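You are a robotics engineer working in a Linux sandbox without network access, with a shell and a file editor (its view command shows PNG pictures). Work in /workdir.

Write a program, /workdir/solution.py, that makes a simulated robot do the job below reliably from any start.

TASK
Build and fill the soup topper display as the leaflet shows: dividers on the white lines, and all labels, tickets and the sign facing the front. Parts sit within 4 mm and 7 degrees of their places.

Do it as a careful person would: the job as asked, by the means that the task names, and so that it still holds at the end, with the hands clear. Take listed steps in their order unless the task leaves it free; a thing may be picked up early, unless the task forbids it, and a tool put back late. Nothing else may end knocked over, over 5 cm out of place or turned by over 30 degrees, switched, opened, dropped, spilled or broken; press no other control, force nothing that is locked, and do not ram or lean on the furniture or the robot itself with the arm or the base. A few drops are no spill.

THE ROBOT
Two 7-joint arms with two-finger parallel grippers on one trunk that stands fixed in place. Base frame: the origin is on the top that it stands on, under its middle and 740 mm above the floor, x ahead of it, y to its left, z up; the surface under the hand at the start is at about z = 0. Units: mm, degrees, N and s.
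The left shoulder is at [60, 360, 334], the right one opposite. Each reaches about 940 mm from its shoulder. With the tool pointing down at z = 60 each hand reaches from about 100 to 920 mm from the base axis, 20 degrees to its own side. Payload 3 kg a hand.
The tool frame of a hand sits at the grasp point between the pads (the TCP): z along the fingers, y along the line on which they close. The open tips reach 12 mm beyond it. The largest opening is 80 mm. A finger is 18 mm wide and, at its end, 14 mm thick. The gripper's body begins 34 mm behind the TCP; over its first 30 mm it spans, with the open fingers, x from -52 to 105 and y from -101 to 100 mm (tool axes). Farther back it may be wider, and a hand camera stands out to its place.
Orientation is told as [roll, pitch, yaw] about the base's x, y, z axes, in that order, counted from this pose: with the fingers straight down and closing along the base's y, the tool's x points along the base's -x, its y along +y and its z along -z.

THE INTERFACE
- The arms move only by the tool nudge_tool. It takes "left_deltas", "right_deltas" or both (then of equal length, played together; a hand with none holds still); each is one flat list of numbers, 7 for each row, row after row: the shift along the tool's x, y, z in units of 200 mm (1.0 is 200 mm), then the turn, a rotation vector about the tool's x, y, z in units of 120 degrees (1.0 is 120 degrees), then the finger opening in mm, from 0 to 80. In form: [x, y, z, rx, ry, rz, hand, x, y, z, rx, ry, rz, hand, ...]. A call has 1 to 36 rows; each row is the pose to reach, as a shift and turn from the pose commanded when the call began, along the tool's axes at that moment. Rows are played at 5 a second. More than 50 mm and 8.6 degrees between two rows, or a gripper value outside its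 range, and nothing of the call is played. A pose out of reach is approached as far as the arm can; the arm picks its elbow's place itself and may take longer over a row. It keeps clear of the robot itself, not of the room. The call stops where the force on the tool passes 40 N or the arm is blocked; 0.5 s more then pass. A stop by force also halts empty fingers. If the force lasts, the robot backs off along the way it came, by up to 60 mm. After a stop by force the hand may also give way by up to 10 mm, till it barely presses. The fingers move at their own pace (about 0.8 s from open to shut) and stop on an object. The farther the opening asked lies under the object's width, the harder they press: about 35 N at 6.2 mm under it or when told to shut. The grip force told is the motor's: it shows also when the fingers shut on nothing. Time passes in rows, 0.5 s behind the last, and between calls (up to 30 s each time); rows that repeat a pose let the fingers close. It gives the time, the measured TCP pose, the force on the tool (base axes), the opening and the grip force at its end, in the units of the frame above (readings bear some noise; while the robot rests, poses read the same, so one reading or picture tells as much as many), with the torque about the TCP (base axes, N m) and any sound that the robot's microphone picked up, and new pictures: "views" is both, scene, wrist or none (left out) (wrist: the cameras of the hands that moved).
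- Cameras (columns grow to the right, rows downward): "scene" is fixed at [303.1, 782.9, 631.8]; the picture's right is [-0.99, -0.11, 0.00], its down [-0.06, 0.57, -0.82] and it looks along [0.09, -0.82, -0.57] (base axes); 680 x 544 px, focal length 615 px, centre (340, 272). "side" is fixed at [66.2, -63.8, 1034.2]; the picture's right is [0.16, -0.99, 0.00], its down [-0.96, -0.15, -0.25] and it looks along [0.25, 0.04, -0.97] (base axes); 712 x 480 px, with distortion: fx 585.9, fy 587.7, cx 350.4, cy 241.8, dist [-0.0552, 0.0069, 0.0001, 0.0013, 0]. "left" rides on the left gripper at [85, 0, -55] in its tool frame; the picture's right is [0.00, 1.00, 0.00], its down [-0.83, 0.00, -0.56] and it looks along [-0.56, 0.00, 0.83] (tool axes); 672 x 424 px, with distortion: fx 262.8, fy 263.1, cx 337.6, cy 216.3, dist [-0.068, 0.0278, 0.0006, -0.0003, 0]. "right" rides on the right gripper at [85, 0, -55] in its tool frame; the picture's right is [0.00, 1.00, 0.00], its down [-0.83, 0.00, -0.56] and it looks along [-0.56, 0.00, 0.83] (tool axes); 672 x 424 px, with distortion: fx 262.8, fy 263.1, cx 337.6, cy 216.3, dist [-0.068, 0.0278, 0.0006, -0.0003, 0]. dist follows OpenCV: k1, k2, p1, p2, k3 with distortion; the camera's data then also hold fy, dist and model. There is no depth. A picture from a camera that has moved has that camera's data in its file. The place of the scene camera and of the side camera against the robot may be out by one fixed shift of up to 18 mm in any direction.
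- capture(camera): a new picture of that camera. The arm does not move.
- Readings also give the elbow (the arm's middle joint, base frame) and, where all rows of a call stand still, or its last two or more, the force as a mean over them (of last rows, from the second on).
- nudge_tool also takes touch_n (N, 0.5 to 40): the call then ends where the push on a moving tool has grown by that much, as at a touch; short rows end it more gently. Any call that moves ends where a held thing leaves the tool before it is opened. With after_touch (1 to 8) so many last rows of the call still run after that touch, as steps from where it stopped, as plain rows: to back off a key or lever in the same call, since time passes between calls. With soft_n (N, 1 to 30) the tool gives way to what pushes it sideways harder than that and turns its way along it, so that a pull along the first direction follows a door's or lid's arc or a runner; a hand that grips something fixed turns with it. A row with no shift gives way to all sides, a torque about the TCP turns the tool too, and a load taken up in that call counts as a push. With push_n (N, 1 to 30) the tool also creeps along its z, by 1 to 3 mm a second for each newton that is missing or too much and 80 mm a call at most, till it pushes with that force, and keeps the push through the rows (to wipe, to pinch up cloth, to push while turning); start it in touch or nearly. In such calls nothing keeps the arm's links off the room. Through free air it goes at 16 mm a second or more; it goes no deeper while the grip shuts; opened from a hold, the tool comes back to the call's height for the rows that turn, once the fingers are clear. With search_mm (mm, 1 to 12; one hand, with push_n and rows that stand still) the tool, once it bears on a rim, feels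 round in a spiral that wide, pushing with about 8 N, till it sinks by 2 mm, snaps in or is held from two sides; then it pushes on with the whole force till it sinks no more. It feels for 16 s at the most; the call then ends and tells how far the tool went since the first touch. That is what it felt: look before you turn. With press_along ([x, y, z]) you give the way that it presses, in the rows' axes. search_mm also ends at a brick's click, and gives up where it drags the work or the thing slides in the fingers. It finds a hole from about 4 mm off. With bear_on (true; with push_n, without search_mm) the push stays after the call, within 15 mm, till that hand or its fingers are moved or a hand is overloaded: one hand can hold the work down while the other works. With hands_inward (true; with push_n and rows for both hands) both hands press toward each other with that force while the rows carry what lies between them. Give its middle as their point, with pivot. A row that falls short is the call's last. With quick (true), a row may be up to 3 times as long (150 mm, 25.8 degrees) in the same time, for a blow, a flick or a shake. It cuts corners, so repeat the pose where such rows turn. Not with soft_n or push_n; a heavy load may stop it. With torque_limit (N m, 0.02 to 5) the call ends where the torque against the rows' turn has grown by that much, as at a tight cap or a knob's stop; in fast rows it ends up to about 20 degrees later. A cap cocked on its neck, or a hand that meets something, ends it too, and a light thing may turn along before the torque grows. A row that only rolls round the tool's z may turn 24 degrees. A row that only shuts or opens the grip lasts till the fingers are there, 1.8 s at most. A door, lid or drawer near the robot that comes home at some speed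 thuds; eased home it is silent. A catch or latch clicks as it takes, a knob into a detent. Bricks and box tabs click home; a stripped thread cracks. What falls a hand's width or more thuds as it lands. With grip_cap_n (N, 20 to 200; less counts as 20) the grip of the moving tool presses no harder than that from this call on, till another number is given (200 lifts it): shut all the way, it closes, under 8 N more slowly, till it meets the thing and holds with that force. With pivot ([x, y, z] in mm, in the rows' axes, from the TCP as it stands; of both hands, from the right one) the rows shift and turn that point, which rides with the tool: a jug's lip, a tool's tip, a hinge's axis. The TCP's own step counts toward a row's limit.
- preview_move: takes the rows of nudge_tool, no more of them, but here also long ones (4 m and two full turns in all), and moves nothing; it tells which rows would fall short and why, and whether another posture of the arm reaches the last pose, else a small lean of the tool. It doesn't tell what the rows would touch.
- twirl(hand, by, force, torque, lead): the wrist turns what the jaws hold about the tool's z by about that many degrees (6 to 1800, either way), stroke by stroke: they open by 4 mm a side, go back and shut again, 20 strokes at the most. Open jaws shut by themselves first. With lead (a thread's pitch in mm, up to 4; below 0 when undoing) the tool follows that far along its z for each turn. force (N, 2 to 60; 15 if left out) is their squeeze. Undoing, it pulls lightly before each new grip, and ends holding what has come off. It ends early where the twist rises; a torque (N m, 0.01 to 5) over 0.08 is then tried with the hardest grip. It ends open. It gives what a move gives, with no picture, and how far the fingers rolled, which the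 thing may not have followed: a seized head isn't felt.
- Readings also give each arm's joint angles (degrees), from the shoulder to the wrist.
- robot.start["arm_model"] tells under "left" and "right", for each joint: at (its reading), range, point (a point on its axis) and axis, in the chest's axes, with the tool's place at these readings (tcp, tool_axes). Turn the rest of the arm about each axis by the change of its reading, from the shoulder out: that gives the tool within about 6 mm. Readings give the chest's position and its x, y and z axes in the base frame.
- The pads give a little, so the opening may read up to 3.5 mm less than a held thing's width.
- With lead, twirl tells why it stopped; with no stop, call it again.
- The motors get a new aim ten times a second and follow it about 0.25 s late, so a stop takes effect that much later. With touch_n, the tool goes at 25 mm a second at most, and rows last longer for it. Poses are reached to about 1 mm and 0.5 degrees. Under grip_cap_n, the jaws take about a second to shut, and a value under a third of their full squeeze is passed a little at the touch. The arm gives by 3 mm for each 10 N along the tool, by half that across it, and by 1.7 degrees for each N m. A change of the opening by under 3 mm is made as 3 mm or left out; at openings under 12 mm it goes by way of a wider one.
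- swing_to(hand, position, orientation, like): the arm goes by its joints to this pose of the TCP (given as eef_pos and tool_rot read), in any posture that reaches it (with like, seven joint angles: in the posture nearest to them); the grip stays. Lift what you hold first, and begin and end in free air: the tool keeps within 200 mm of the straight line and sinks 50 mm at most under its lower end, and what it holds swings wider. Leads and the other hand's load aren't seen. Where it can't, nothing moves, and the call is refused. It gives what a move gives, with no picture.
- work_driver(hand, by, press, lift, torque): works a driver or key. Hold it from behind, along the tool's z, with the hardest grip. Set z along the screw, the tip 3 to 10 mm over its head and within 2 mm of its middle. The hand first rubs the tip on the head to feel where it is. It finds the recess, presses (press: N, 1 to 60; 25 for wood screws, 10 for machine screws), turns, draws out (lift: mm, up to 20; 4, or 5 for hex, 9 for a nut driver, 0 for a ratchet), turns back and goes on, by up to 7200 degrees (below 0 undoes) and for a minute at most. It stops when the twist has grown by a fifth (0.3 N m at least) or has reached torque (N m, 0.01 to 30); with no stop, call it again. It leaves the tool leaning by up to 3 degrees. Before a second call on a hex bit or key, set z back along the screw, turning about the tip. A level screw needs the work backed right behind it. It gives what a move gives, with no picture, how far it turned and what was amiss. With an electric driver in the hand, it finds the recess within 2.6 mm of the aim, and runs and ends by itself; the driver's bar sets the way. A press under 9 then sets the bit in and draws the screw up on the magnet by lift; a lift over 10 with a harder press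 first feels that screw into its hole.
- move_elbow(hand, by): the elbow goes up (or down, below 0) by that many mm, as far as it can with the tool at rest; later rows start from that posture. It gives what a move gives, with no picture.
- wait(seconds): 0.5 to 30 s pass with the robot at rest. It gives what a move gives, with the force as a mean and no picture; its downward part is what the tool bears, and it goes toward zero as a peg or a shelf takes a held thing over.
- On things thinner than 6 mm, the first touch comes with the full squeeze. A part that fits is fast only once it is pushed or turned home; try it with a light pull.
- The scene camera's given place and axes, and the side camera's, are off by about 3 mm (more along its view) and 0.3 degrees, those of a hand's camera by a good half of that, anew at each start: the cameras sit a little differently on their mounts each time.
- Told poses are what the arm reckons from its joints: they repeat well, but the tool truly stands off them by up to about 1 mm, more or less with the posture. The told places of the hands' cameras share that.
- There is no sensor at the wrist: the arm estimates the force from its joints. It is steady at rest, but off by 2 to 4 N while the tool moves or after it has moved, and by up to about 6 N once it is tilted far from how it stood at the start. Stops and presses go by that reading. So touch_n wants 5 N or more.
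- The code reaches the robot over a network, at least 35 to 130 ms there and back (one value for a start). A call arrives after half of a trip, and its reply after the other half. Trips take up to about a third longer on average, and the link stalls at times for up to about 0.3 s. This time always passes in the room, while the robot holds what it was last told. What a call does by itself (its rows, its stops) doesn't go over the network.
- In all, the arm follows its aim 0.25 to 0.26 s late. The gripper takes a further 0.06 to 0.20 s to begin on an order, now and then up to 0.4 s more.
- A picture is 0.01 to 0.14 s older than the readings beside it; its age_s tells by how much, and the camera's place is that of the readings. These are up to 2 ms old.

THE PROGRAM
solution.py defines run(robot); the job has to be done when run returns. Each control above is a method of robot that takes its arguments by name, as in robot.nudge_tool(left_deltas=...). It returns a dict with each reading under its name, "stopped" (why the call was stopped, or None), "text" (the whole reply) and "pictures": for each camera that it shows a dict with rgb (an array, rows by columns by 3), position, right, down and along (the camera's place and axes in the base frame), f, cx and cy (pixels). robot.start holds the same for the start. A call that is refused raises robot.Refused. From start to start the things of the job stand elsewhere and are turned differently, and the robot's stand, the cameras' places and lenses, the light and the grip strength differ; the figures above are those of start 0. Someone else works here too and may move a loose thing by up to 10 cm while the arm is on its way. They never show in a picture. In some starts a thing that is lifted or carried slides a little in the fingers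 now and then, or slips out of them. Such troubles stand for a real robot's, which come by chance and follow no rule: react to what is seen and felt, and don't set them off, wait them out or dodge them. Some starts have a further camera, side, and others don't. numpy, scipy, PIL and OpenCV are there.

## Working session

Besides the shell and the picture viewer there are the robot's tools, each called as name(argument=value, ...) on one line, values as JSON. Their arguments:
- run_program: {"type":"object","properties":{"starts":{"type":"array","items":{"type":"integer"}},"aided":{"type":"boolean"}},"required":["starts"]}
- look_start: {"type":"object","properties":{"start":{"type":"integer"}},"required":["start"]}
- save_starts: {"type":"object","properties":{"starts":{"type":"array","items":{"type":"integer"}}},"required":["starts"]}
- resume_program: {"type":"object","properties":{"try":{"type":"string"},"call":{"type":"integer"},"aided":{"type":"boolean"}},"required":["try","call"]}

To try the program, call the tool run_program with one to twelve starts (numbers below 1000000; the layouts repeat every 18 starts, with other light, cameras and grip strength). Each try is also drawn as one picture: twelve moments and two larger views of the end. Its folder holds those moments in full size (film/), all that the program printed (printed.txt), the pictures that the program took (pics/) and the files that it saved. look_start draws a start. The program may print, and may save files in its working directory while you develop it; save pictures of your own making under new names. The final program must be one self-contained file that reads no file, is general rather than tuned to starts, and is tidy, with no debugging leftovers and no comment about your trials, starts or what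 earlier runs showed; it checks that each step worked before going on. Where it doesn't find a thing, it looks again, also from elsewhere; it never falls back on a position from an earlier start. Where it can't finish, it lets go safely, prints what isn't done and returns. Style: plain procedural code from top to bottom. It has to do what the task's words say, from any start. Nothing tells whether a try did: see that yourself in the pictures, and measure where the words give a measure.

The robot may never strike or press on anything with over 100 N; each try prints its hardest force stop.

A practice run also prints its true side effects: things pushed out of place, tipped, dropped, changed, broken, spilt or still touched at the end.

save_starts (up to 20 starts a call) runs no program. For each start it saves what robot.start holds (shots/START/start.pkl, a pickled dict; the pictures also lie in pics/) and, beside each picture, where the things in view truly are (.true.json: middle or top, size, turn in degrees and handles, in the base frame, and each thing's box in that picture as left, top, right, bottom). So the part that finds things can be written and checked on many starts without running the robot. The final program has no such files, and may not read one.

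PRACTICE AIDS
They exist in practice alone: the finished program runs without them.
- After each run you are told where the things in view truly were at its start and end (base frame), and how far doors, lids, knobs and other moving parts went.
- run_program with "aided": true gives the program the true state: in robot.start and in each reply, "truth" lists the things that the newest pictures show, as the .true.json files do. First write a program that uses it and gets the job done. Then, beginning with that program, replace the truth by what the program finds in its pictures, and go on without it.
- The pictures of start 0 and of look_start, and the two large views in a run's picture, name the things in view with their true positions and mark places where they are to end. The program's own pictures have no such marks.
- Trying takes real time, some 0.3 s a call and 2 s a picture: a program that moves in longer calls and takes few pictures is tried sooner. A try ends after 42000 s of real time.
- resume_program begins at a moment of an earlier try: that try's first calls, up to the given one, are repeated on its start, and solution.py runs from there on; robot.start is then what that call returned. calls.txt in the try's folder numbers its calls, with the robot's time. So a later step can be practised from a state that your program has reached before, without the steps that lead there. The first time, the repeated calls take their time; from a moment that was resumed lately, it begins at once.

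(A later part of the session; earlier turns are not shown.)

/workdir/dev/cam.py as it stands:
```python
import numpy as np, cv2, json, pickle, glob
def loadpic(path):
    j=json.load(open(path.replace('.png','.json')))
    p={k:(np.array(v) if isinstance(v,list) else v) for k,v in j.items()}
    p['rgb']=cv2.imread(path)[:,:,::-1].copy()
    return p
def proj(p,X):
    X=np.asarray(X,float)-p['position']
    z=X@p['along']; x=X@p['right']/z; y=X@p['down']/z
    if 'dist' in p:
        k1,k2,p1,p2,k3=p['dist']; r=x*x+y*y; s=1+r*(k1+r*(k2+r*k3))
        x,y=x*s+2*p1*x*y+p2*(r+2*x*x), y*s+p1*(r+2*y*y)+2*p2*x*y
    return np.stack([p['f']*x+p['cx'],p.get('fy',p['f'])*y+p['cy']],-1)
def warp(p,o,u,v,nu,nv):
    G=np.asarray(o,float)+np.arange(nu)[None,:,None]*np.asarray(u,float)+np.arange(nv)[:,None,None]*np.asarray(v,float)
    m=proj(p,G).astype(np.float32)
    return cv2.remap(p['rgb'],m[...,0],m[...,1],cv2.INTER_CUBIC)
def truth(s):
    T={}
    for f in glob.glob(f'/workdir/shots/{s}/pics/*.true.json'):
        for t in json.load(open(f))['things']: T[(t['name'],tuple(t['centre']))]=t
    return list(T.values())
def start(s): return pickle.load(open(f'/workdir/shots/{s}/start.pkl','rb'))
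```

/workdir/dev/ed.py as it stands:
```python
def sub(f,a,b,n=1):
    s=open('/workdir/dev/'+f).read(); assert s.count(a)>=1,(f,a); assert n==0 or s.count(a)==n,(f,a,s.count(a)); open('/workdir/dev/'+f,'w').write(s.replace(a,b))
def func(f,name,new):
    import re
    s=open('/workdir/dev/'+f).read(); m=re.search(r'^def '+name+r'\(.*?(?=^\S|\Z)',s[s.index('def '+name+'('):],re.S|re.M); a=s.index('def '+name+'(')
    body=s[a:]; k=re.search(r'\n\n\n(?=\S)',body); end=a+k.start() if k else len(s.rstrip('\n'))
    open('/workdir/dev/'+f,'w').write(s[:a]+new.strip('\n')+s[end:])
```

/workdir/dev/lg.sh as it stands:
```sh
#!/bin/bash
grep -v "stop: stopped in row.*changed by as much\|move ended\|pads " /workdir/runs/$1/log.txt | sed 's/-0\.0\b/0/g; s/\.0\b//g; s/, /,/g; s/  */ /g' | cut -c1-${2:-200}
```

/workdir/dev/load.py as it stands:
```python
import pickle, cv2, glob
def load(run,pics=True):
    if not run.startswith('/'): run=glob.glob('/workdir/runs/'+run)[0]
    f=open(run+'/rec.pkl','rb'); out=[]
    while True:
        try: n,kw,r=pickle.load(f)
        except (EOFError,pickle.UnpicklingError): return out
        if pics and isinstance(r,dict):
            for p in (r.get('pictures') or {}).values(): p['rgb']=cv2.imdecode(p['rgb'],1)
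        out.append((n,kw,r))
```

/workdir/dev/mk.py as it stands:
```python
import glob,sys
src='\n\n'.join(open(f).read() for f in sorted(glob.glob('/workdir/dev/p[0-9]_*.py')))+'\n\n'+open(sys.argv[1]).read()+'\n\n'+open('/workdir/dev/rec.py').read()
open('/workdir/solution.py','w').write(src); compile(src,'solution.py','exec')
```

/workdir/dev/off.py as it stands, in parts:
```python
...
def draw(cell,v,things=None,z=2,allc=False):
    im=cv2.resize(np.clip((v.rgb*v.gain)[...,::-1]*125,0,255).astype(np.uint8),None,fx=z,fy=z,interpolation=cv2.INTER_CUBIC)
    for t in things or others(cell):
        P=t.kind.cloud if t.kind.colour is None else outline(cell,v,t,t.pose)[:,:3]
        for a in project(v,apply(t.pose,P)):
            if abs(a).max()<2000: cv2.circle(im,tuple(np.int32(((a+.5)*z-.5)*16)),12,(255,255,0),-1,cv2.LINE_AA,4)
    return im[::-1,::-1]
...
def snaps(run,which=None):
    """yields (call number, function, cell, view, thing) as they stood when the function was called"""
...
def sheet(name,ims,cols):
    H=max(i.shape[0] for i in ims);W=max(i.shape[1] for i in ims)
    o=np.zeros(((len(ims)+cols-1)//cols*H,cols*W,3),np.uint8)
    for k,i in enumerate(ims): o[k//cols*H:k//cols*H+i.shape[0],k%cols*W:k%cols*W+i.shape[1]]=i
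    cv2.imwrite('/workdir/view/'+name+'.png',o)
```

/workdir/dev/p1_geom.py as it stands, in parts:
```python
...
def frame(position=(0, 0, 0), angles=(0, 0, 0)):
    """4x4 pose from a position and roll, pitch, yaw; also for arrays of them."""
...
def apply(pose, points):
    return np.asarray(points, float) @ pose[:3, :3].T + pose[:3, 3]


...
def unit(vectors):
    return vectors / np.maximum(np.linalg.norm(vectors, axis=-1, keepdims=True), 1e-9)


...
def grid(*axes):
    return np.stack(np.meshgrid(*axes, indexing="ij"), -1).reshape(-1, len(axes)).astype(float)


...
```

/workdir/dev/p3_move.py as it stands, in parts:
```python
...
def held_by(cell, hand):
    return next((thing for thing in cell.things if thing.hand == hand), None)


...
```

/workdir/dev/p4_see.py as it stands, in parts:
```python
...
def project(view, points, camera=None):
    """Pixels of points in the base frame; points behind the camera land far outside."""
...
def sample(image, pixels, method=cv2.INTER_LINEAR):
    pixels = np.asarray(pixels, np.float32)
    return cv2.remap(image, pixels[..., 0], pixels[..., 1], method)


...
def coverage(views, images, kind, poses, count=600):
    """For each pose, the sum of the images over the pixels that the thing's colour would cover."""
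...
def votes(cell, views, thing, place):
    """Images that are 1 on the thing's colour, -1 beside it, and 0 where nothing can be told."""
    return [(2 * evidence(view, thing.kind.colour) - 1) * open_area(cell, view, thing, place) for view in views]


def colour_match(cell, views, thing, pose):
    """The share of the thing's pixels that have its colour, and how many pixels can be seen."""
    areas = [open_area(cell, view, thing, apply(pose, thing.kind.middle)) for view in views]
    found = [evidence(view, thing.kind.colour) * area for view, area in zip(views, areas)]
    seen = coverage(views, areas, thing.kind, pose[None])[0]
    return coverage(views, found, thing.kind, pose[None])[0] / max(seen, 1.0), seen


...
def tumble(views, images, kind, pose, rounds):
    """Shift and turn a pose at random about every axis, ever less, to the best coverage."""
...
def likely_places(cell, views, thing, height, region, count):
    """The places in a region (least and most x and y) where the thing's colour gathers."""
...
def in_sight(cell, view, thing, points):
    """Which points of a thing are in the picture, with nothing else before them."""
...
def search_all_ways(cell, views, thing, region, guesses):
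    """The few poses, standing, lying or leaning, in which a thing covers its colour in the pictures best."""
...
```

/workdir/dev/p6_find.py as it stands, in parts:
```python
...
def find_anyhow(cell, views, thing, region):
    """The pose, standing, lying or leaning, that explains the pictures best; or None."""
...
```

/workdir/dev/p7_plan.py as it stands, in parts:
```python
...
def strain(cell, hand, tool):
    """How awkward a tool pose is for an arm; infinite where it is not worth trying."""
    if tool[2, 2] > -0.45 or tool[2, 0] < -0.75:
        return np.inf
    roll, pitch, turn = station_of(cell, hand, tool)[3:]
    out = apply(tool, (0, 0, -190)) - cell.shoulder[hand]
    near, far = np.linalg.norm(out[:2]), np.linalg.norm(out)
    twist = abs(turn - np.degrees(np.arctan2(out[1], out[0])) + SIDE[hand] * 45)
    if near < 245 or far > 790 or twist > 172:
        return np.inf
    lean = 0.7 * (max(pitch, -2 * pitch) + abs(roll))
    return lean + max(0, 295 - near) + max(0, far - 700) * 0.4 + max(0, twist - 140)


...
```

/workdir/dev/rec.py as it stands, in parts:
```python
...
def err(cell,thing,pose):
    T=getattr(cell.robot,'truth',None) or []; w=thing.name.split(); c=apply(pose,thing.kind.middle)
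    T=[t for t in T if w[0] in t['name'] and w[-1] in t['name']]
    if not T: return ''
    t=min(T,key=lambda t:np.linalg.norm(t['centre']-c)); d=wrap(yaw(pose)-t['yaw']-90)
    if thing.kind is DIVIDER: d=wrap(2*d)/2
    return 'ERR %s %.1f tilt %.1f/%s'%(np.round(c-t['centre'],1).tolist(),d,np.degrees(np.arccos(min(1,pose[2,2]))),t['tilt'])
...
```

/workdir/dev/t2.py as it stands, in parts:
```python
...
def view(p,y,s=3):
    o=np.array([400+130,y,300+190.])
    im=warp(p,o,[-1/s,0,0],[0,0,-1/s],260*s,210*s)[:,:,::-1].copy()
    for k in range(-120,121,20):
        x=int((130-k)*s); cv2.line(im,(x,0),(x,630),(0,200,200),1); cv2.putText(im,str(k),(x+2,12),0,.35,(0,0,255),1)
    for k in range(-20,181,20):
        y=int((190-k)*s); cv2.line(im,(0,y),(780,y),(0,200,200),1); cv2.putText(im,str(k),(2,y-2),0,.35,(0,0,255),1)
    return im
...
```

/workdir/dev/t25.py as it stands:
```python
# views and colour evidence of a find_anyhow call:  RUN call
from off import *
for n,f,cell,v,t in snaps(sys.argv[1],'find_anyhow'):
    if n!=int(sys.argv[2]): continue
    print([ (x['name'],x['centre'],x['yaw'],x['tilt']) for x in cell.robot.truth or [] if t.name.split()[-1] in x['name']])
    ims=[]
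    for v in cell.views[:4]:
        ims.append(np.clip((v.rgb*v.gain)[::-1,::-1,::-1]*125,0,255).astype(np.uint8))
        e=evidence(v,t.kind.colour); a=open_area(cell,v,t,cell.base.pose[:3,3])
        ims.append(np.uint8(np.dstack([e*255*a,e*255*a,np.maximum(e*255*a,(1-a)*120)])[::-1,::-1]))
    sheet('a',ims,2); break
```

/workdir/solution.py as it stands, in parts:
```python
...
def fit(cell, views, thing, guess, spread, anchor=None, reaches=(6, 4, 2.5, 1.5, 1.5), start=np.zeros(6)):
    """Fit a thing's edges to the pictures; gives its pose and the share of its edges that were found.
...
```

```bash
cd /workdir/dev && python3 - <<'E'
from ed import *
sub('p7_plan.py','max(0, 295 - near) +','max(0, 335 - near) * 0.6 +')
E
cat > exp_drop.py <<'E'
# experiment: lets go of things in mid-air on purpose, to practise the recovery
P_DROP=0.5; SEED=1
_grasp=grasp; _new_cell=new_cell; _st={}
def grasp(cell,hand,thing,grip,pose):
    ok=_grasp(cell,hand,thing,grip,pose)
    g=_st['rng']; _st['fuse']=g.uniform(15,420) if ok and not hasattr(thing,'dropped') and g.random()<P_DROP else np.inf
    return ok
class _Dropper:
    def __init__(s,r,cell): s._r=r; s._c=cell
    def __getattr__(s,n): return getattr(s._r,n)
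    def nudge_tool(s,**kw):
        h='left' if 'left_deltas' in kw else 'right'; t=held_by(s._c,h)
        if t is not None and len(kw)==1 and _st['fuse']<np.inf:
            rows=np.reshape(kw[h+'_deltas'],(-1,7)).copy(); d=np.cumsum(np.linalg.norm(np.diff(np.r_[np.zeros((1,3)),rows[:,:3]*200],axis=0),axis=1))
            if d[-1]>_st['fuse']:
                k=int(np.argmax(d>_st['fuse'])); rows[k:,6]=min(80,t.grip.width+14); rows=rows[:k+3]; kw={h+'_deltas':rows.ravel().tolist()}; t.dropped=1; _st['fuse']=np.inf
            else: _st['fuse']-=d[-1]
        return s._r.nudge_tool(**kw)
def new_cell(robot):
    cell=_new_cell(robot); cell.robot=_Dropper(robot,cell); _st['fuse']=np.inf
    _st['rng']=np.random.default_rng([SEED,int(robot.start['pictures']['left']['rgb'].sum())]); return cell
E
cd /workdir && python3 dev/mk.py dev/exp_drop.py
```

```text
(no output)
```

run_program(starts=[3,6,10,13], aided=true)

```text
start 3: the program ran to its end; ended at 335 s after 211 calls; force stops 0; side effects: none; picture: runs/016_start3/film.png
truly, at the start (base frame, mm): lane divider middle [286.0, 307.0, 29.0], turned -97.0 degrees; lane divider middle [281.0, 265.0, 29.0], turned -97.0 degrees; lane divider middle [277.0, 224.0, 29.0], turned -97.0 degrees; lane divider middle [272.0, 182.0, 29.0], turned -97.0 degrees; header sign middle [379.0, 233.0, 83.0], turned -97.0 degrees; herb salt carton middle [201.0, 103.0, 31.0], turned -92.0 degrees; herb salt carton middle [276.0, -152.0, 31.0], turned -47.0 degrees; green price ticket middle [182.0, 256.0, 30.0], turned -97.0 degrees; crouton carton middle [244.0, -11.0, 46.0], turned -135.0 degrees; crouton carton middle [578.0, -325.0, 46.0], turned -1.0 degrees; yellow price ticket middle [189.0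, 318.0, 30.0], turned -97.0 degrees; chili oil bottle middle [470.0, -189.0, 53.0], turned -67.0 degrees; chili oil bottle middle [408.0, -356.0, 53.0], turned 51.0 degrees; red price ticket middle [174.0, 193.0, 30.0], turned -97.0 degrees; leaflet middle [652.0, 128.0, 133.0], turned -89.0 degrees; display base middle [418.0, 8.0, 20.0], turned -90.0 degrees
truly, at the end (base frame, mm): lane divider middle [417.0, -63.0, 31.0], turned -90.0 degrees; lane divider middle [418.0, 32.0, 31.0], turned 90.0 degrees; lane divider middle [418.0, -28.0, 31.0], turned -90.0 degrees; lane divider middle [418.0, 80.0, 31.0], turned -90.0 degrees; header sign middle [379.0, 233.0, 83.0], turned -97.0 degrees; herb salt carton middle [201.0, 103.0, 31.0], turned -92.0 degrees; herb salt carton middle [276.0, -152.0, 31.0], turned -47.0 degrees; green price ticket middle [182.0, 256.0, 30.0], turned -97.0 degrees; crouton carton middle [401.0, -279.0, 46.0], turned -135.0 degrees; crouton carton middle [578.0, -325.0, 46.0], turned -1.0 degrees; yellow price ticket middle [189.0, 318.0, 30.0], turned -97.0 degrees; chili oil bottle middle [470.0, -189.0, 53.0], turned -67.0 degrees; chili oil bottle middle [408.0, -356.0, 53.0], turned 51.0 degrees; red price ticket middle [174.0, 193.0, 30.0], turned -97.0 degrees; display base middle [418.0, 8.0, 20.0], turned -90.0 degrees; drying board middle [298.0, 800.0, 20.0], turned -90.0 degrees
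961, in run
    work(cell, steps)
    ~~~~^^^^^^^^^^^^^
  File "solution.py", line 1909, in work
    fallen = [thing for thing in cell.things if not is_upright(thing.pose)]
                                                    ~~~~~~~~~~^^^^^^^^^^^^
  File "solution.py", line 73, in is_upright
    return pose[2, 2] > NEARLY_ONE
           ~~~~^^^^^^
TypeError: 'NoneType' object is not subscriptable

start 6: the program ran to its end; ended at 569 s after 355 calls; force stops 0; side effects: none; picture: runs/016_start6/film.png
truly, at the start (base frame, mm): lane divider middle [345.0, 237.0, 29.0], turned -91.0 degrees; lane divider middle [344.0, 195.0, 29.0], turned -91.0 degrees; lane divider middle [343.0, 153.0, 29.0], turned -91.0 degrees; lane divider middle [342.0, 111.0, 29.0], turned -91.0 degrees; header sign middle [444.0, 172.0, 83.0], turned -91.0 degrees; herb salt carton middle [316.0, -421.0, 31.0], turned 174.0 degrees; herb salt carton middle [467.0, -278.0, 31.0], turned -153.0 degrees; green price ticket middle [246.0, 176.0, 30.0], turned -91.0 degrees; crouton carton middle [486.0, -361.0, 46.0], turned -52.0 degrees; crouton carton middle [169.0, -227.0, 46.0], turned -100.0 degrees; yellow price ticket middle [247.0, 239.0, 30.0], turned -91.0 degrees; chili oil bottle middle [349.0, -192.0, 53.0], turned 6.0 degrees; chili oil bottle middle [344.0, -319.0, 53.0], turned -36.0 degrees; red price ticket middle [244.0, 114.0, 30.0], turned -91.0 degrees; leaflet middle [585.0, 32.0, 133.0], turned -88.0 degrees; display base middle [368.0, -42.0, 20.0], turned -90.0 degrees
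truly, at the end (base frame, mm): lane divider middle [368.0, -113.0, 31.0], turned 90.0 degrees; lane divider middle [368.0, -78.0, 31.0], turned 90.0 degrees; lane divider middle [367.0, -18.0, 31.0], turned -90.0 degrees; lane divider middle [367.0, 30.0, 31.0], turned -90.0 degrees; header sign middle [444.0, 173.0, 83.0], turned -91.0 degrees; herb salt carton middle [316.0, -421.0, 31.0], turned 174.0 degrees; herb salt carton middle [467.0, -278.0, 31.0], turned -153.0 degrees; green price ticket middle [263.0, 47.0, 20.0], turned -90.0 degrees; crouton carton middle [486.0, -361.0, 46.0], turned -52.0 degrees; crouton carton middle [169.0, -227.0, 46.0], turned -100.0 degrees; yellow price ticket middle [288.0, -47.0, 32.0], turned -90.0 degrees; chili oil bottle middle [605.0, -286.0, 53.0], turned -87.0 degrees; chili oil bottle middle [344.0, -319.0, 53.0], turned -36.0 degrees; red price ticket middle [244.0, 114.0, 30.0], turned -91.0 degrees; display base middle [368.0, -42.0, 20.0], turned -90.0 degrees; leaflet middle [585.0, 32.0, 133.0], turned -88.0 degrees
961, in run
    work(cell, steps)
    ~~~~^^^^^^^^^^^^^
  File "solution.py", line 1909, in work
    fallen = [thing for thing in cell.things if not is_upright(thing.pose)]
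                                                    ~~~~~~~~~~^^^^^^^^^^^^
  File "solution.py", line 73, in is_upright
    return pose[2, 2] > NEARLY_ONE
           ~~~~^^^^^^
TypeError: 'NoneType' object is not subscriptable

start 10: the program ran to its end; ended at 730 s after 371 calls; force stops 1, the hardest at 40 N; side effects: none; picture: runs/016_start10/film.png
truly, at the start (base frame, mm): lane divider middle [280.0, 310.0, 29.0], turned -75.0 degrees; lane divider middle [291.0, 270.0, 29.0], turned -75.0 degrees; lane divider middle [302.0, 229.0, 29.0], turned -75.0 degrees; lane divider middle [312.0, 189.0, 29.0], turned -75.0 degrees; header sign middle [393.0, 275.0, 83.0], turned -75.0 degrees; herb salt carton middle [430.0, -320.0, 31.0], turned 39.0 degrees; herb salt carton middle [460.0, -244.0, 31.0], turned -140.0 degrees; green price ticket middle [202.0, 225.0, 30.0], turned -75.0 degrees; crouton carton middle [302.0, -422.0, 46.0], turned -140.0 degrees; crouton carton middle [388.0, -243.0, 46.0], turned 57.0 degrees; yellow price ticket middle [185.0, 286.0, 30.0], turned -75.0 degrees; chili oil bottle middle [181.0, -135.0, 53.0], turned -1.0 degrees; chili oil bottle middle [510.0, -355.0, 53.0], turned 77.0 degrees; red price ticket middle [218.0, 164.0, 30.0], turned -75.0 degrees; leaflet middle [608.0, 16.0, 133.0], turned -86.0 degrees; display base middle [368.0, -42.0, 20.0], turned -90.0 degrees
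truly, at the end (base frame, mm): lane divider middle [280.0, 310.0, 29.0], turned -75.0 degrees; lane divider middle [291.0, 270.0, 29.0], turned -75.0 degrees; lane divider middle [351.0, 43.0, 39.0], turned -91.0 degrees; lane divider middle [369.0, 31.0, 31.0], turned -90.0 degrees; header sign middle [394.0, 275.0, 83.0], turned -75.0 degrees; herb salt carton middle [430.0, -320.0, 31.0], turned 39.0 degrees; herb salt carton middle [460.0, -244.0, 31.0], turned -140.0 degrees; green price ticket middle [202.0, 225.0, 30.0], turned -75.0 degrees; crouton carton middle [302.0, -422.0, 46.0], turned -140.0 degrees; crouton carton middle [388.0, -243.0, 46.0], turned 57.0 degrees; yellow price ticket middle [186.0, 286.0, 30.0], turned -75.0 degrees; chili oil bottle middle [181.0, -135.0, 53.0], turned -1.0 degrees; chili oil bottle middle [510.0, -355.0, 53.0], turned 77.0 degrees; red price ticket middle [217.0, 164.0, 30.0], turned -75.0 degrees; drying board middle [248.0, 750.0, 20.0], turned -90.0 degrees
Not done: divider, divider, divider, yellow ticket, green ticket, red ticket, herb carton, herb carton, crouton carton, crouton carton, chili bottle, chili bottle, sign (the fallen divider cannot be taken up)

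start 13: the program ran to its end; ended at 102 s after 40 calls; force stops 0; side effects: none; picture: runs/016_start13/film.png
truly, at the start (base frame, mm): lane divider middle [315.0, 336.0, 29.0], turned -81.0 degrees; lane divider middle [321.0, 294.0, 29.0], turned -81.0 degrees; lane divider middle [327.0, 253.0, 29.0], turned -81.0 degrees; lane divider middle [334.0, 211.0, 29.0], turned -81.0 degrees; header sign middle [423.0, 289.0, 83.0], turned -81.0 degrees; herb salt carton middle [167.0, -133.0, 31.0], turned -88.0 degrees; herb salt carton middle [336.0, -330.0, 31.0], turned 93.0 degrees; green price ticket middle [227.0, 259.0, 30.0], turned -81.0 degrees; crouton carton middle [247.0, -138.0, 46.0], turned 22.0 degrees; crouton carton middle [553.0, -286.0, 46.0], turned -26.0 degrees; yellow price ticket middle [218.0, 321.0, 30.0], turned -81.0 degrees; chili oil bottle middle [292.0, -217.0, 53.0], turned 58.0 degrees; chili oil bottle middle [374.0, -218.0, 53.0], turned 111.0 degrees; red price ticket middle [237.0, 196.0, 30.0], turned -81.0 degrees; leaflet middle [612.0, 20.0, 133.0], turned -95.0 degrees; parts block middle [324.0, 274.0, 18.0], turned -81.0 degrees
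truly, at the end (base frame, mm): lane divider middle [315.0, 336.0, 29.0], turned -81.0 degrees; lane divider middle [321.0, 294.0, 29.0], turned -81.0 degrees; lane divider middle [327.0, 253.0, 29.0], turned -81.0 degrees; lane divider middle [341.0, 163.0, 2.0], turned -90.0 degrees; header sign middle [424.0, 289.0, 83.0], turned -81.0 degrees; herb salt carton middle [167.0, -133.0, 31.0], turned -88.0 degrees; herb salt carton middle [336.0, -330.0, 31.0], turned 93.0 degrees; green price ticket middle [227.0, 258.0, 30.0], turned -81.0 degrees; crouton carton middle [247.0, -138.0, 46.0], turned 22.0 degrees; crouton carton middle [553.0, -286.0, 46.0], turned -26.0 degrees; yellow price ticket middle [218.0, 321.0, 30.0], turned -81.0 degrees; chili oil bottle middle [292.0, -217.0, 53.0], turned 58.0 degrees; chili oil bottle middle [374.0, -218.0, 53.0], turned 111.0 degrees; red price ticket middle [237.0, 196.0, 30.0], turned -81.0 degrees
Not done: divider, divider, divider, divider, yellow ticket, green ticket, red ticket, herb carton, herb carton, crouton carton, crouton carton, chili bottle, chili bottle, sign (the fallen divider cannot be taken up)
```

```bash
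cd /workdir && for r in 3 6; do echo "== $r"; dev/lg.sh 016_start$r 190 | grep "SLIP\|refound\|SETBACK\|STAND\|not there\|aside\|put away\|STEP" ; done
```

```text
== 3
[13] STEP divider [0,72] 23.9 
[24] SLIP divider [417.8,80.7,99.2] 18
[24] SETBACK the divider left the fingers
[38] refound divider [418,79.3,31.7] up [0,0,1] base ERR [0,-0.7,0.7] -0.2 tilt 0.3/1
[38] STEP divider [0,24] 67.6 
[81] STEP divider [0,-36] 121.5 
[105] STEP divider [0,-72] 155.5 
[129] STEP yellow ticket [-79,-6] 190.4 
[147] aside: crouton carton [244.8,-10.7,0]
[157] SLIP crouton carton [431.6,-336.8,123.6] 65.9
[157] SETBACK the crouton carton left the fingers
[194] not there any more: chili bottle [407.6,-354.6,0] 0.3 743
[194] refound crouton carton [400.7,-278.7,46.7] up [0,0,-1] None ERR [-0.3,0.3,0.7] -0.5 tilt 179.8/0
[211] not there any more: crouton carton [400.8,-278.7,92.7] 0.1 665
[211] refound chili bottle [407.2,-355.5,52.8] up [0,0,1] None ERR [-0.8,0.5,-0.2] 82.6 tilt 0.3/0
== 6
[13] STEP divider [0,72] 24.2 
[37] STEP divider [0,24] 63 
[62] STEP divider [0,-36] 96.9 
[74] SLIP divider [345.6,195.6,113.7] 18
[74] SETBACK the divider left the fingers
[90] refound divider [344.7,196.3,29.5] up [0,0,1] block ERR [-0.3,0.3,0.5] -0.7 tilt 0.7/0
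[90] STEP divider [0,-36] 137 
[118] STEP divider [0,-72] 180.6 
[126] aside: chili bottle [350.3,-192.5,0]
[138] SLIP chili bottle [391,-340.7,123.8] 38.8
[138] SETBACK the chili bottle left the fingers
[175] refound chili bottle [332.5,-238.9,21.4] up [-0.3,-0.9,0] None ERR [0.5,0.1,1.4] -90.2 tilt 90/90
[175] STAND UP chili bottle
[218] put away chili bottle [605,-286,0] 41.6
[228] SETBACK the chili bottle is not where it was
[245] refound chili bottle [605.2,-285.7,53.2] up [0,0,1] None ERR [0.2,0.3,0.2] -2.4 tilt 0.4/0
[245] STEP divider [0,-72] 395 
[253] SLIP divider [346,237.8,39.1] 18
[253] SETBACK the divider left the fingers
[271] refound divider [345.8,238.3,29.5] up [0,0,1] block ERR [-0.2,0.3,0.5] -0.3 tilt 1/1
[271] STEP divider [0,-72] 434.8 
[303] STEP yellow ticket [-79,-6] 489 
[328] STEP green ticket [-79,-54] 525.3 
[339] SLIP green ticket [271.6,17.4,69.5] 17.4
[339] SETBACK the green ticket left the fingers
[355] not there any more: chili bottle [604.8,-285.7,0.2] 0.2 383
[355] refound green ticket [262.6,46.7,21.6] up [0,0,1] None ERR [-0.4,-0.3,1.6] -0.1 tilt 0.8/0
```

```bash
cd /workdir && for r in 10 13; do echo "== $r"; dev/lg.sh 016_start$r 170 | grep "SLIP\|refound\|SETBACK\|STAND\|not there\|aside\|put away\|STEP\|stop:" | uniq -f1 | head -28; done
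```

```text
== 10
[13] STEP divider [0,72] 23.4 
[37] STEP divider [0,24] 62.4 
[49] SLIP divider [365.9,-19,70] 18.1
[49] SETBACK the divider left the fingers
[107] SETBACK the divider is not to be seen
[259] refound divider [362.1,40,36.1] up [-0.2,0.5,0.8] None ERR [12.1,1,-2.9] 6.9 tilt 33.1/34
[259] STAND UP divider
[268] SETBACK the fingers missed the divider
[285] refound divider [349.7,39.2,39] up [0.2,-0.5,0.8] None ERR [-1.3,-0.8,0] 7.5 tilt 33.9/34
[285] STAND UP divider
[297] SETBACK the fingers missed the divider
[313] refound divider [351.4,39.8,38.8] up [0.2,-0.5,0.8] None ERR [0.4,-0.2,-0.2] 7.7 tilt 32.9/33
[313] STAND UP divider
[325] SETBACK the fingers missed the divider
[341] refound divider [350.2,40.2,39] up [0.2,-0.5,0.8] None ERR [-0.8,-0.8,0] 7.3 tilt 34.3/35
[341] STAND UP divider
[351] stop: stopped in row 1 (right hand): the force on the tool passed its limit at 40 N (the readings are from after the stop); the commanded pose is now the me
[353] SETBACK the fingers missed the divider
[369] refound divider [350,42,38.6] up [-0.2,0.6,0.8] None ERR [-1,-1,-0.4] 8.7 tilt 37.3/37
[369] STAND UP divider
[369] SETBACK the fallen divider cannot be taken up
[369] STAND UP divider
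[369] SETBACK the fallen divider cannot be taken up
[369] STAND UP divider
[369] SETBACK the fallen divider cannot be taken up
[369] STAND UP divider
[369] SETBACK the fallen divider cannot be taken up
[369] STAND UP divider
== 13
[13] STEP divider [0,72] 23.9 
[24] SLIP divider [357.2,122.9,47.1] 17.9
[24] SETBACK the divider left the fingers
[38] refound divider [340.8,163.2,5.3] up [0,-1,0] None ERR [-0.2,0.2,3.3] 7.3 tilt 89.5/90
[38] STAND UP divider
[38] SETBACK the fallen divider cannot be taken up
[38] STAND UP divider
[38] SETBACK the fallen divider cannot be taken up
[38] STAND UP divider
[38] SETBACK the fallen divider cannot be taken up
[38] STAND UP divider
[38] SETBACK the fallen divider cannot be taken up
[38] STAND UP divider
[38] SETBACK the fallen divider cannot be taken up
[38] STAND UP divider
[38] SETBACK the fallen divider cannot be taken up
[38] STAND UP divider
[38] SETBACK the fallen divider cannot be taken up
[38] STAND UP divider
[38] SETBACK the fallen divider cannot be taken up
[38] STAND UP divider
[38] SETBACK the fallen divider cannot be taken up
[38] STAND UP divider
[38] SETBACK the fallen divider cannot be taken up
[38] STAND UP divider
[38] SETBACK the fallen divider cannot be taken up
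[38] STAND UP divider
[38] SETBACK the fallen divider cannot be taken up
```

```bash
cd /workdir && ls runs | tr '\n' ' '; echo; grep -l "left the tool" runs/*/log.txt runs/*/printed.txt 2>/dev/null; grep -H "SLIP\|SLID" runs/00*/log.txt runs/01[0-5]*/log.txt 2>/dev/null | cut -c1-170
```

```text
002_start0 003_start14 004_start14 005_start14 006_start1 006_start12 006_start3 006_start6 006_start7 006_start9 007_start14 007_start15 007_start17 007_start2 007_start4 007_start5 008_start0 008_start7 009_start0 009_start12 009_start7 010_start0 010_start7 010_start9 011_start16 011_start8 012_start0 012_start12 012_start16 012_start7 012_start8 012_start9 013_start16 014_start7 015_start0 015_start12 015_start8 015_start9 016_start10 016_start13 016_start3 016_start6 
runs/009_start12/log.txt
runs/011_start16/log.txt
runs/012_start0/log.txt
runs/012_start12/log.txt
runs/015_start8/log.txt
runs/012_start0/log.txt:[54] SLIP divider [367.8, 176.8, 69.7] from [366.3, 245.2, 10.0]
runs/012_start12/log.txt:[291] SLIP sign [455.3, 254.3, 55.7] from [455.3, 254.2, 10.0]
runs/015_start0/log.txt:[208]     held herb carton 0.55 0.80 [-2.1, -0.1, 0.7, 0.1, 2.3, 0.0] px 3.2 SLID ERR [-0.1, 1.0, 0.6] 0.3 tilt 0.2/0 ERR [0.1, 2.2, 0.0] 0.3 tilt
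runs/015_start0/log.txt:[292]     held crouton carton 0.30 0.75 [-2.3, 0.0, -0.0, 0.5, 1.5, -0.0] px 3.3 SLID ERR [-0.2, 0.2, -0.2] -0.3 tilt 0.0/1 ERR [1.1, -0.2, -0.2] 
runs/015_start12/log.txt:[218]     held red ticket 0.60 0.67 [2.2, -0.0, -1.5, 0.1, -4.4, -0.0] px 4.0 SLID ERR [-0.1, 3.5, 0.9] 0.1 tilt 0.1/0 ERR [-0.1, 2.4, 2.4] 0.1 t
runs/015_start12/log.txt:[220]     held red ticket 0.62 0.90 [-0.8, 0.0, 3.1, 0.0, 4.2, -0.0] px 4.4 SLID ERR [0.5, 2.5, 2.5] -0.4 tilt 0.2/4 ERR [0.4, 2.2, -0.5] -0.4 ti
runs/015_start8/log.txt:[53] SLIP divider [419.7, 30.2, 102.3] 0.0
```

```bash
cd /workdir && dev/lg.sh 016_start3 150 | grep "^\[194\] *might" | sort -k1,1 | awk '{print}' | grep -o "up .*" | sort -t' ' -k13 | head -24; dev/lg.sh 016_start10 160 | sed -n '/^\[259\] STAND/,/^\[285\]/p' | grep -v might | head -20
```

```text
up [0,0,1] support 0.40 match 0.79 17939 print 0.102 room 5 score 0.78 ERR [-0.5,1.7,6.2] -177.3 tilt 0.7/0
up [0,0,-1] support 0.42 match 0.79 18023 print 0.072 room 5 score 0.90 ERR [-0.5,1.5,5.5] -177.6 tilt 179.2/0
up [0,0,1] support 0.66 match 0.79 18028 print 0.119 room 0 score 1.00 ERR [-0.3,0.3,0.9] 179.6 tilt 0.3/0
up [0,0,1] support 0.67 match 0.79 18029 print 0.119 room 0 score 1.00 ERR [-0.3,0.3,0.9] 179.6 tilt 0.3/0
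up [0,0,1] support 0.67 match 0.79 18031 print 0.119 room 0 score 1.00 ERR [-0.3,0.3,0.9] 179.6 tilt 0.3/0
up [0,0,1] support 0.67 match 0.79 18031 print 0.119 room 0 score 1.00 ERR [-0.3,0.3,0.9] 179.6 tilt 0.3/0
up [0,0,-1] support 0.66 match 0.79 18028 print 0.076 room 0 score 1.13 ERR [-0.3,0.3,0.9] 179.6 tilt 179.7/0
up [0,0,-1] support 0.66 match 0.79 18029 print 0.076 room 0 score 1.13 ERR [-0.3,0.3,0.9] 179.6 tilt 179.7/0
up [0,0,-1] support 0.66 match 0.79 18032 print 0.076 room 0 score 1.13 ERR [-0.3,0.3,0.9] 179.6 tilt 179.7/0
up [0,0,-1] support 0.67 match 0.79 18030 print 0.076 room 0 score 1.13 ERR [-0.3,0.3,0.9] 179.6 tilt 179.7/0
up [0,0,1] support 0.88 match 0.91 18014 print 0.080 room 0 score 1.49 ERR [-0.3,0.3,0.7] -0.5 tilt 0.2/0
up [0,0,1] support 0.88 match 0.91 18014 print 0.080 room 0 score 1.49 ERR [-0.3,0.3,0.7] -0.5 tilt 0.2/0
up [0,0,1] support 0.88 match 0.91 18017 print 0.080 room 0 score 1.49 ERR [-0.3,0.3,0.7] -0.5 tilt 0.2/0
up [0,0,1] support 0.88 match 0.91 18018 print 0.080 room 0 score 1.49 ERR [-0.3,0.3,0.7] -0.5 tilt 0.2/0
up [0,0,1] support 0.88 match 0.91 18019 print 0.080 room 0 score 1.49 ERR [-0.3,0.3,0.7] -0.5 tilt 0.2/0
up [0,0,-1] support 0.88 match 0.91 18013 print 0.070 room 0 score 1.49 ERR [-0.3,0.3,0.7] -0.5 tilt 179.8/0
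up [0,0,-1] support 0.88 match 0.91 18014 print 0.070 room 0 score 1.49 ERR [-0.3,0.3,0.7] -0.5 tilt 179.8/0
up [0,0,-1] support 0.88 match 0.91 18017 print 0.069 room 0 score 1.49 ERR [-0.3,0.3,0.7] -0.5 tilt 179.8/0
up [0,0,-1] support 0.88 match 0.91 18018 print 0.070 room 0 score 1.49 ERR [-0.3,0.3,0.7] -0.5 tilt 179.8/0
up [0,0,-1] support 0.88 match 0.91 18019 print 0.070 room 0 score 1.49 ERR [-0.3,0.3,0.7] -0.5 tilt 179.8/0
[259] STAND UP divider
[259] arm cannot follow right [326.5,29.5,91.3] [-113,-12,164,147,77,7,-197] -399.1
[259] try divider right [326.5,29.5,55.3,-29.8,0,179.1] [407.6,-78.1,42,-0.1,15.3,-0.1] width 4 cost 58.3 room 0.2
[259] arm cannot follow right [326.1,-2.7,111.7] [-164,17,164,150,35,51,-205] -380.9
[259] try divider right [326.5,29.5,55.3,-29.8,0,179.1] [407.6,-18.1,41.9,-0.1,15.3,-0.1] width 4 cost 58.3 room 0.2
[259] arm cannot follow right [326.1,-2.7,111.7] [-164,17,164,150,35,51,-205] -380.9
[259] arm cannot follow right [327.6,-114.1,42.1] [78,19,-19,162,40,-11,20] -211
[259] try divider right [326.5,29.5,55.3,31.3,17.3,9.4] [327.6,-114.1,42.1,-0.1,4.7,0] width 4 cost 63.8 room 0.3
[263] divider [351.6,49.7,20.2] 7.6 support 0.9 ERR [6.6,1.4,-3] 7.6 tilt 33.5/34
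[266] gripped 11 31.1 [-0.2,-8.2,1.3]
[268] SETBACK the fingers missed the divider
[270] unwound [61,-3,-17,146,53,44,-3] [46,-2,-2,146,54,45,-4] [48,-2,-5,146,54,45,-4] room 30
[274] unwound [43,-6,25,151,-15,31,82] [66,-6,1,150,-20,32,85] [64,-6,3,150,-20,32,85] room 30
[278] unwound [82,-12,-44,155,4,28,-65] [42,-8,-2,154,20,29,-77] [41,-8,-1,154,21,29,-77] room 30
[285] base [367.4,-41.7,-1.2] -0.2 support 0.81 swell -0.04
```

```bash
cd /workdir/dev && cat > t30.py <<'E'
# close crops with the found pose drawn:  RUN:call ...   (find_anyhow snapshots, refound with the present code)
import off; from off import *
ims=[]
for a in sys.argv[1:]:
  run,call=a.split(':')
  for n,f,cell,v,t in snaps(run,'find_anyhow'):
    if n!=int(call): continue
    p=find_anyhow(cell,cell.views,t,*cell.args[0]); print(a,t.name,p is not None and (np.int32(apply(p,t.kind.middle)).tolist(),np.round(p[2,:3],2).tolist(),err(cell,t,p)))
    T=[x for x in cell.robot.truth or [] if t.name.split()[0] in x['name'] and t.name.split()[-1] in x['name']]
    c=apply(p,t.kind.heart) if p is not None else np.array(min(T,key=lambda x:np.linalg.norm(x['centre']-t.last_pose[:3,3]))['centre'])
    t.pose=p
    for v in cell.views[:4]:
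        im=draw(cell,v,[t] if p is not None else [cell.base],2); q=(project(v,c)+.5)*2; q=np.int32([im.shape[1]-q[0],im.shape[0]-q[1]]); im=cv2.copyMakeBorder(im,300,300,300,300,0)
        q=np.clip(q,-100,(1400,900)); ims.append(im[q[1]+180:q[1]+420,q[0]+150:q[0]+450])
    ims+=[ims[-1]*0]*(-len(ims)%4); break
sheet('a',ims,4)
E
rm -f ../view/a.png; OMP_NUM_THREADS=1 python3 t30.py 016_start10:66 016_start10:285 016_start13:38 016_start3:194; cd ..; dev/lg.sh 016_start10 | grep "might" | cut -d']' -f1 | uniq -c
```

```text
016_start10:285 divider ([349, 39, 39], [0.22, -0.51, 0.83], 'ERR [-1.3, -0.8, 0.0] 7.5 tilt 33.9/34')
016_start13:38 divider ([340, 163, 5], [-0.0, -1.0, 0.01], 'ERR [-0.2, 0.2, 3.3] 7.3 tilt 89.5/90')
016_start3:194 crouton carton ([400, -278, 46], [-0.0, 0.0, -1.0], 'ERR [-0.3, 0.3, 0.7] -0.5 tilt 179.8/0')
     16 [65
     20 [107
     20 [124
     20 [143
     20 [184
      8 [201
     20 [243
     16 [259
     16 [285
     16 [313
     12 [341
     20 [369
```

```bash
cd /workdir/dev && rm -f ../view/a.png; OMP_NUM_THREADS=1 python3 t30.py 016_start10:65 016_start10:285 016_start13:38 016_start3:194 | head -1
```

```text
016_start10:65 divider False
```

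View /workdir/view/a.png

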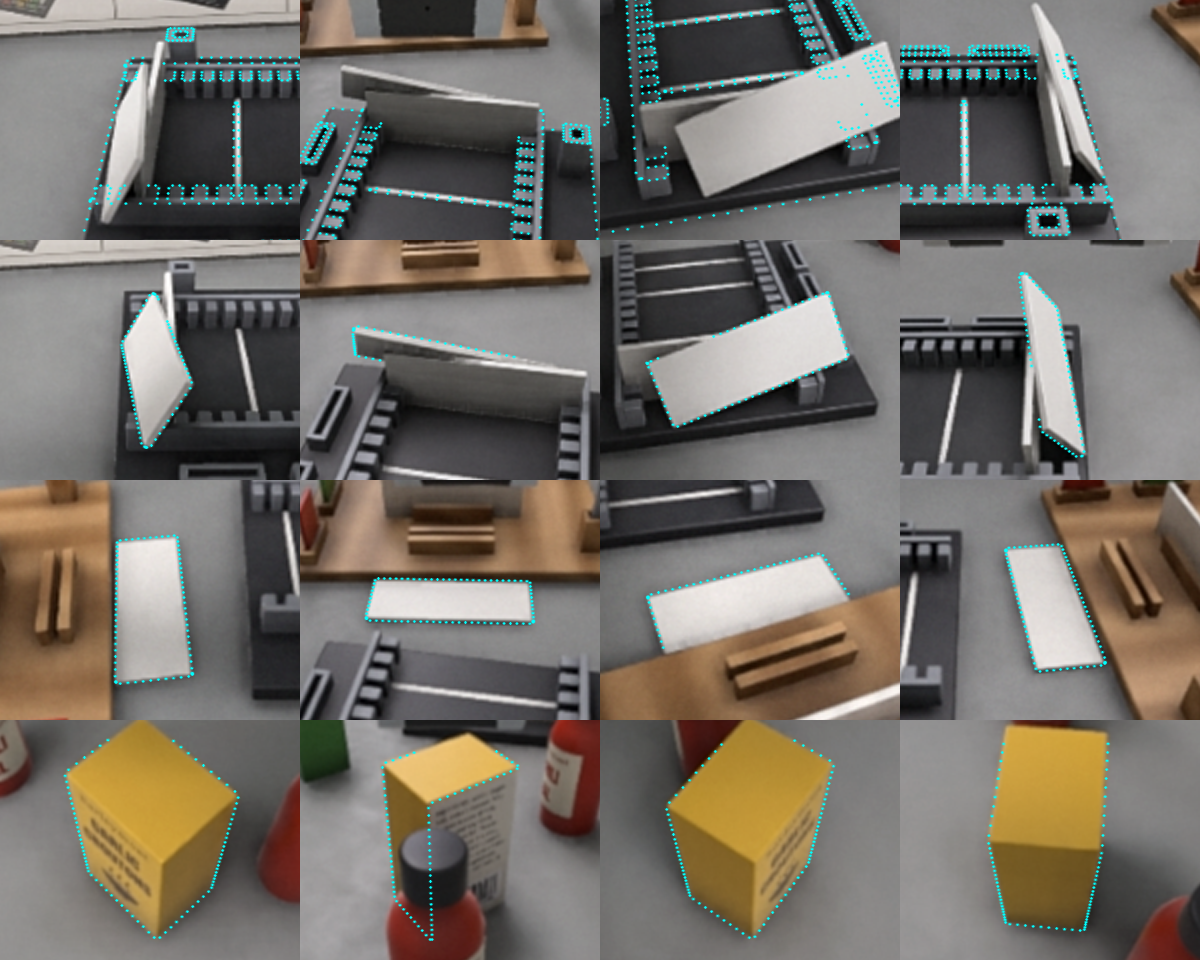

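```bash
cd /workdir/dev && cat > t31.py <<'E'
import off; from off import *
S={n:(cell,t) for n,f,cell,v,t in snaps('016_start10','find_anyhow') if n in (65,259,285)}
cell,t=S[285]; good=find_anyhow(cell,cell.views,t,*cell.args[0])
cell,t=S[65]; V=cell.views; h=apply(good,t.kind.heart)
print([x for x in cell.robot.truth if 'divider' in x['name'] and x['tilt']>5][0]['centre'])
im=votes(cell,V,t,h); sc,p=tumble(V,im,t.kind,good,30); print('true start',sc,np.int32(apply(p,t.kind.heart)),p[2,:3].round(2))
for g in (good,p):
    q,s=fit(cell,V,t,g,(6,6,6,8,8,8),g@frame(t.kind.heart),(8,5,3,2,1.5,1.5)); print(s,colour_match(cell,V,t,q),err(cell,t,q))
for r in search_all_ways(cell,V,t,*cell.args[0],[]):
    print(coverage(V,votes(cell,V,t,apply(r,t.kind.heart)),t.kind,r[None],200),np.int32(apply(r,t.kind.heart)),r[2,:3].round(2))
for hh in (20,35,55): print(hh,np.int32(likely_places(cell,V,t,hh,*cell.args[0],4))[:,:2].tolist())
E
export OMP_NUM_THREADS=1; python3 t31.py; rm -f ../view/a.png; python3 t25.py 016_start10 65 >/dev/null;  python3 -c "
import cv2; a=cv2.imread('/workdir/view/a.png'); cv2.imwrite('/workdir/view/a.png',cv2.resize(a,None,fx=.6,fy=.6,interpolation=cv2.INTER_AREA))"
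```

```text
[350.0, 39.0, 39.0]
true start 345.2860390525892 [351  36  34] [ 0.25 -0.5   0.83]
0.9055878809697836 (np.float64(0.5030356811283143), np.float64(2728.4450515414946)) ERR [-0.7, -0.4, -0.0] 7.4 tilt 33.3/34
0.9121527699057016 (np.float64(0.503086996382558), np.float64(2726.496697384111)) ERR [-0.7, -0.4, -0.0] 7.4 tilt 33.3/34
[138.42637482] [370  35  29] [ 0.03 -0.24  0.97]
[129.11828033] [ 429 -226   22] [ 0.72  0.28 -0.63]
[54.18503008] [ 421 -243   29] [ 0.54 -0.78  0.31]
[47.0187444] [ 409 -241   16] [ 0.95  0.2  -0.25]
20 [[425, -199], [380, 50], [225, -149], [380, 165]]
35 [[310, 40], [420, -144], [405, -209], [390, 45]]
55 [[310, 30], [420, -109], [300, -124], [550, -179]]
```

View /workdir/view/a.png

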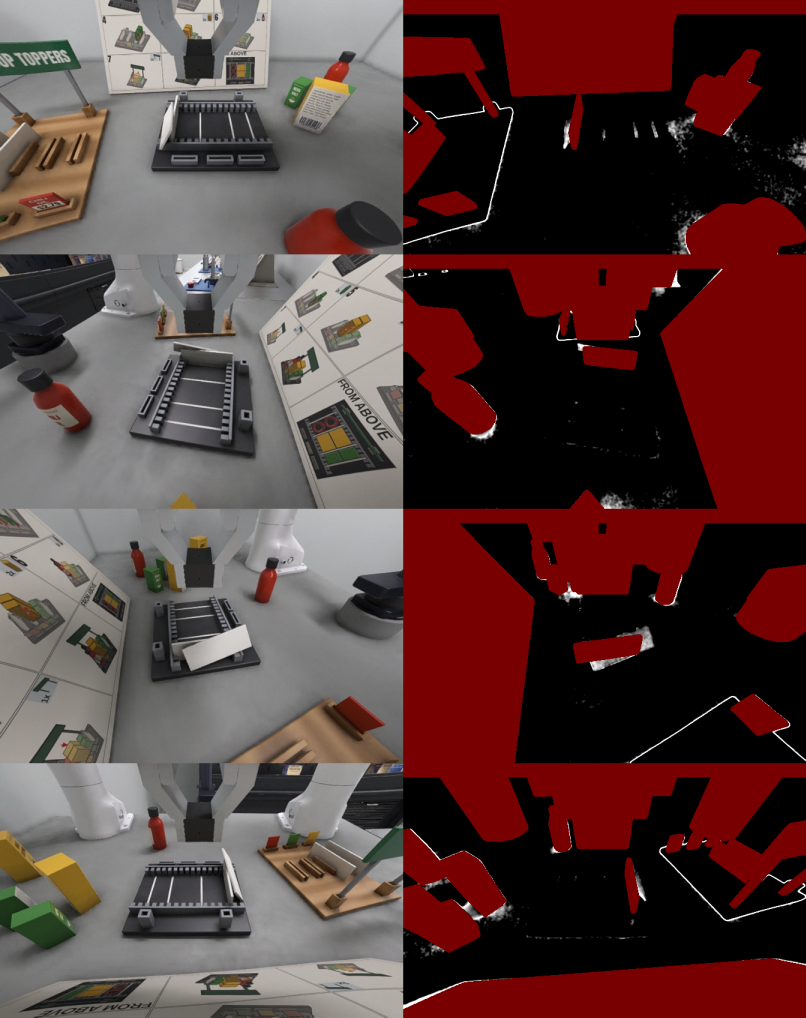

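```bash
cd /workdir/dev && cat > t32.py <<'E'
import off; from off import *
def feats(view):
    rgb=cv2.GaussianBlur(view.rgb*view.gain,(0,0),1.2); h,s,v=cv2.split(cv2.cvtColor(rgb,cv2.COLOR_RGB2HSV)); w=(rgb[...,0]-rgb[...,2])/(v+.01)
    g=np.float32((s<.16)&(v>.55)); share=cv2.blur(g,(121,121))+.15
    return np.dstack([w,cv2.blur(g*np.maximum(w,0),(121,121))/share,v,v-1-cv2.blur(g*(v-1),(121,121))/share])
for run,call in (('016_start10',285),('016_start13',38),('015_start8',67),('016_start6',90),('016_start3',38)):
  for n,f,cell,v,t in snaps(run,'find_anyhow'):
    if n!=call: continue
    p=find_anyhow(cell,cell.views,t,*cell.args[0]); t.pose=p; out=[]
    for v in cell.views:
        F=feats(v); sp=t.kind.spots; sp=sp[(np.abs(sp[:,4])>.9)&(np.abs(sp[:,2]-19)<15)]; P=apply(p,sp[:,:3]); k=((sp[:,3:6]@p[:3,:3].T*unit(v.camera[:3,3]-P)).sum(1)>.3)&in_sight(cell,v,t,P)
        if k.sum()>10: out.append(np.round(np.median(sample(F,project(v,P[k])[None])[0],0),3).tolist())
    B=grid(np.arange(150,700,10),np.arange(-400,400,10),[0]); b=[]
    for v in cell.views:
        k=in_sight(cell,v,t,B)&(np.linalg.norm(B-p[:3,3],axis=1)<200)&(np.linalg.norm(B-p[:3,3],axis=1)>70); b.append(sample(feats(v),project(v,B[k])[None])[0])
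    b=np.vstack(b); print(run,[['%.3f'%x for x in o] for o in out],'\n    bench 95/99: warm-glow',np.percentile(b[:,0]-b[:,1],[95,99]).round(3),'v',np.percentile(b[:,2],[95,99]).round(2),'rel',np.percentile(b[:,3],[95,99]).round(2))
E
OMP_NUM_THREADS=1 python3 t32.py | tr -d "'"
```

```text
016_start10 [[0.035, 0.015, 1.802, 0.665], [0.029, 0.012, 1.718, 0.586], [0.030, 0.005, 1.750, 0.656]] 
    bench 95/99: warm-glow [0.006 0.027] v [1.24 1.27] rel [0.15 0.24]
016_start13 [[0.037, 0.012, 1.694, 0.581], [0.031, 0.009, 1.777, 0.724], [0.037, 0.015, 1.831, 0.633], [0.036, 0.010, 1.757, 0.653]] 
    bench 95/99: warm-glow [0.006 0.025] v [1.15 1.19] rel [0.1  0.13]
015_start8 [[0.065, 0.026, 0.652, -0.245], [0.048, 0.029, 0.869, -0.118]] 
    bench 95/99: warm-glow [0.011 0.019] v [1.26 1.41] rel [0.17 0.34]
016_start6 [[0.226, 0.016, 0.807, -0.338], [0.119, 0.054, 0.953, -0.149]] 
    bench 95/99: warm-glow [0.009 0.048] v [1.3  1.36] rel [0.1  0.13]
016_start3 [[0.044, 0.010, 0.633, -0.290], [0.036, 0.012, 1.053, 0.114]] 
    bench 95/99: warm-glow [0.007 0.021] v [1.2  1.24] rel [0.18 0.22]
```

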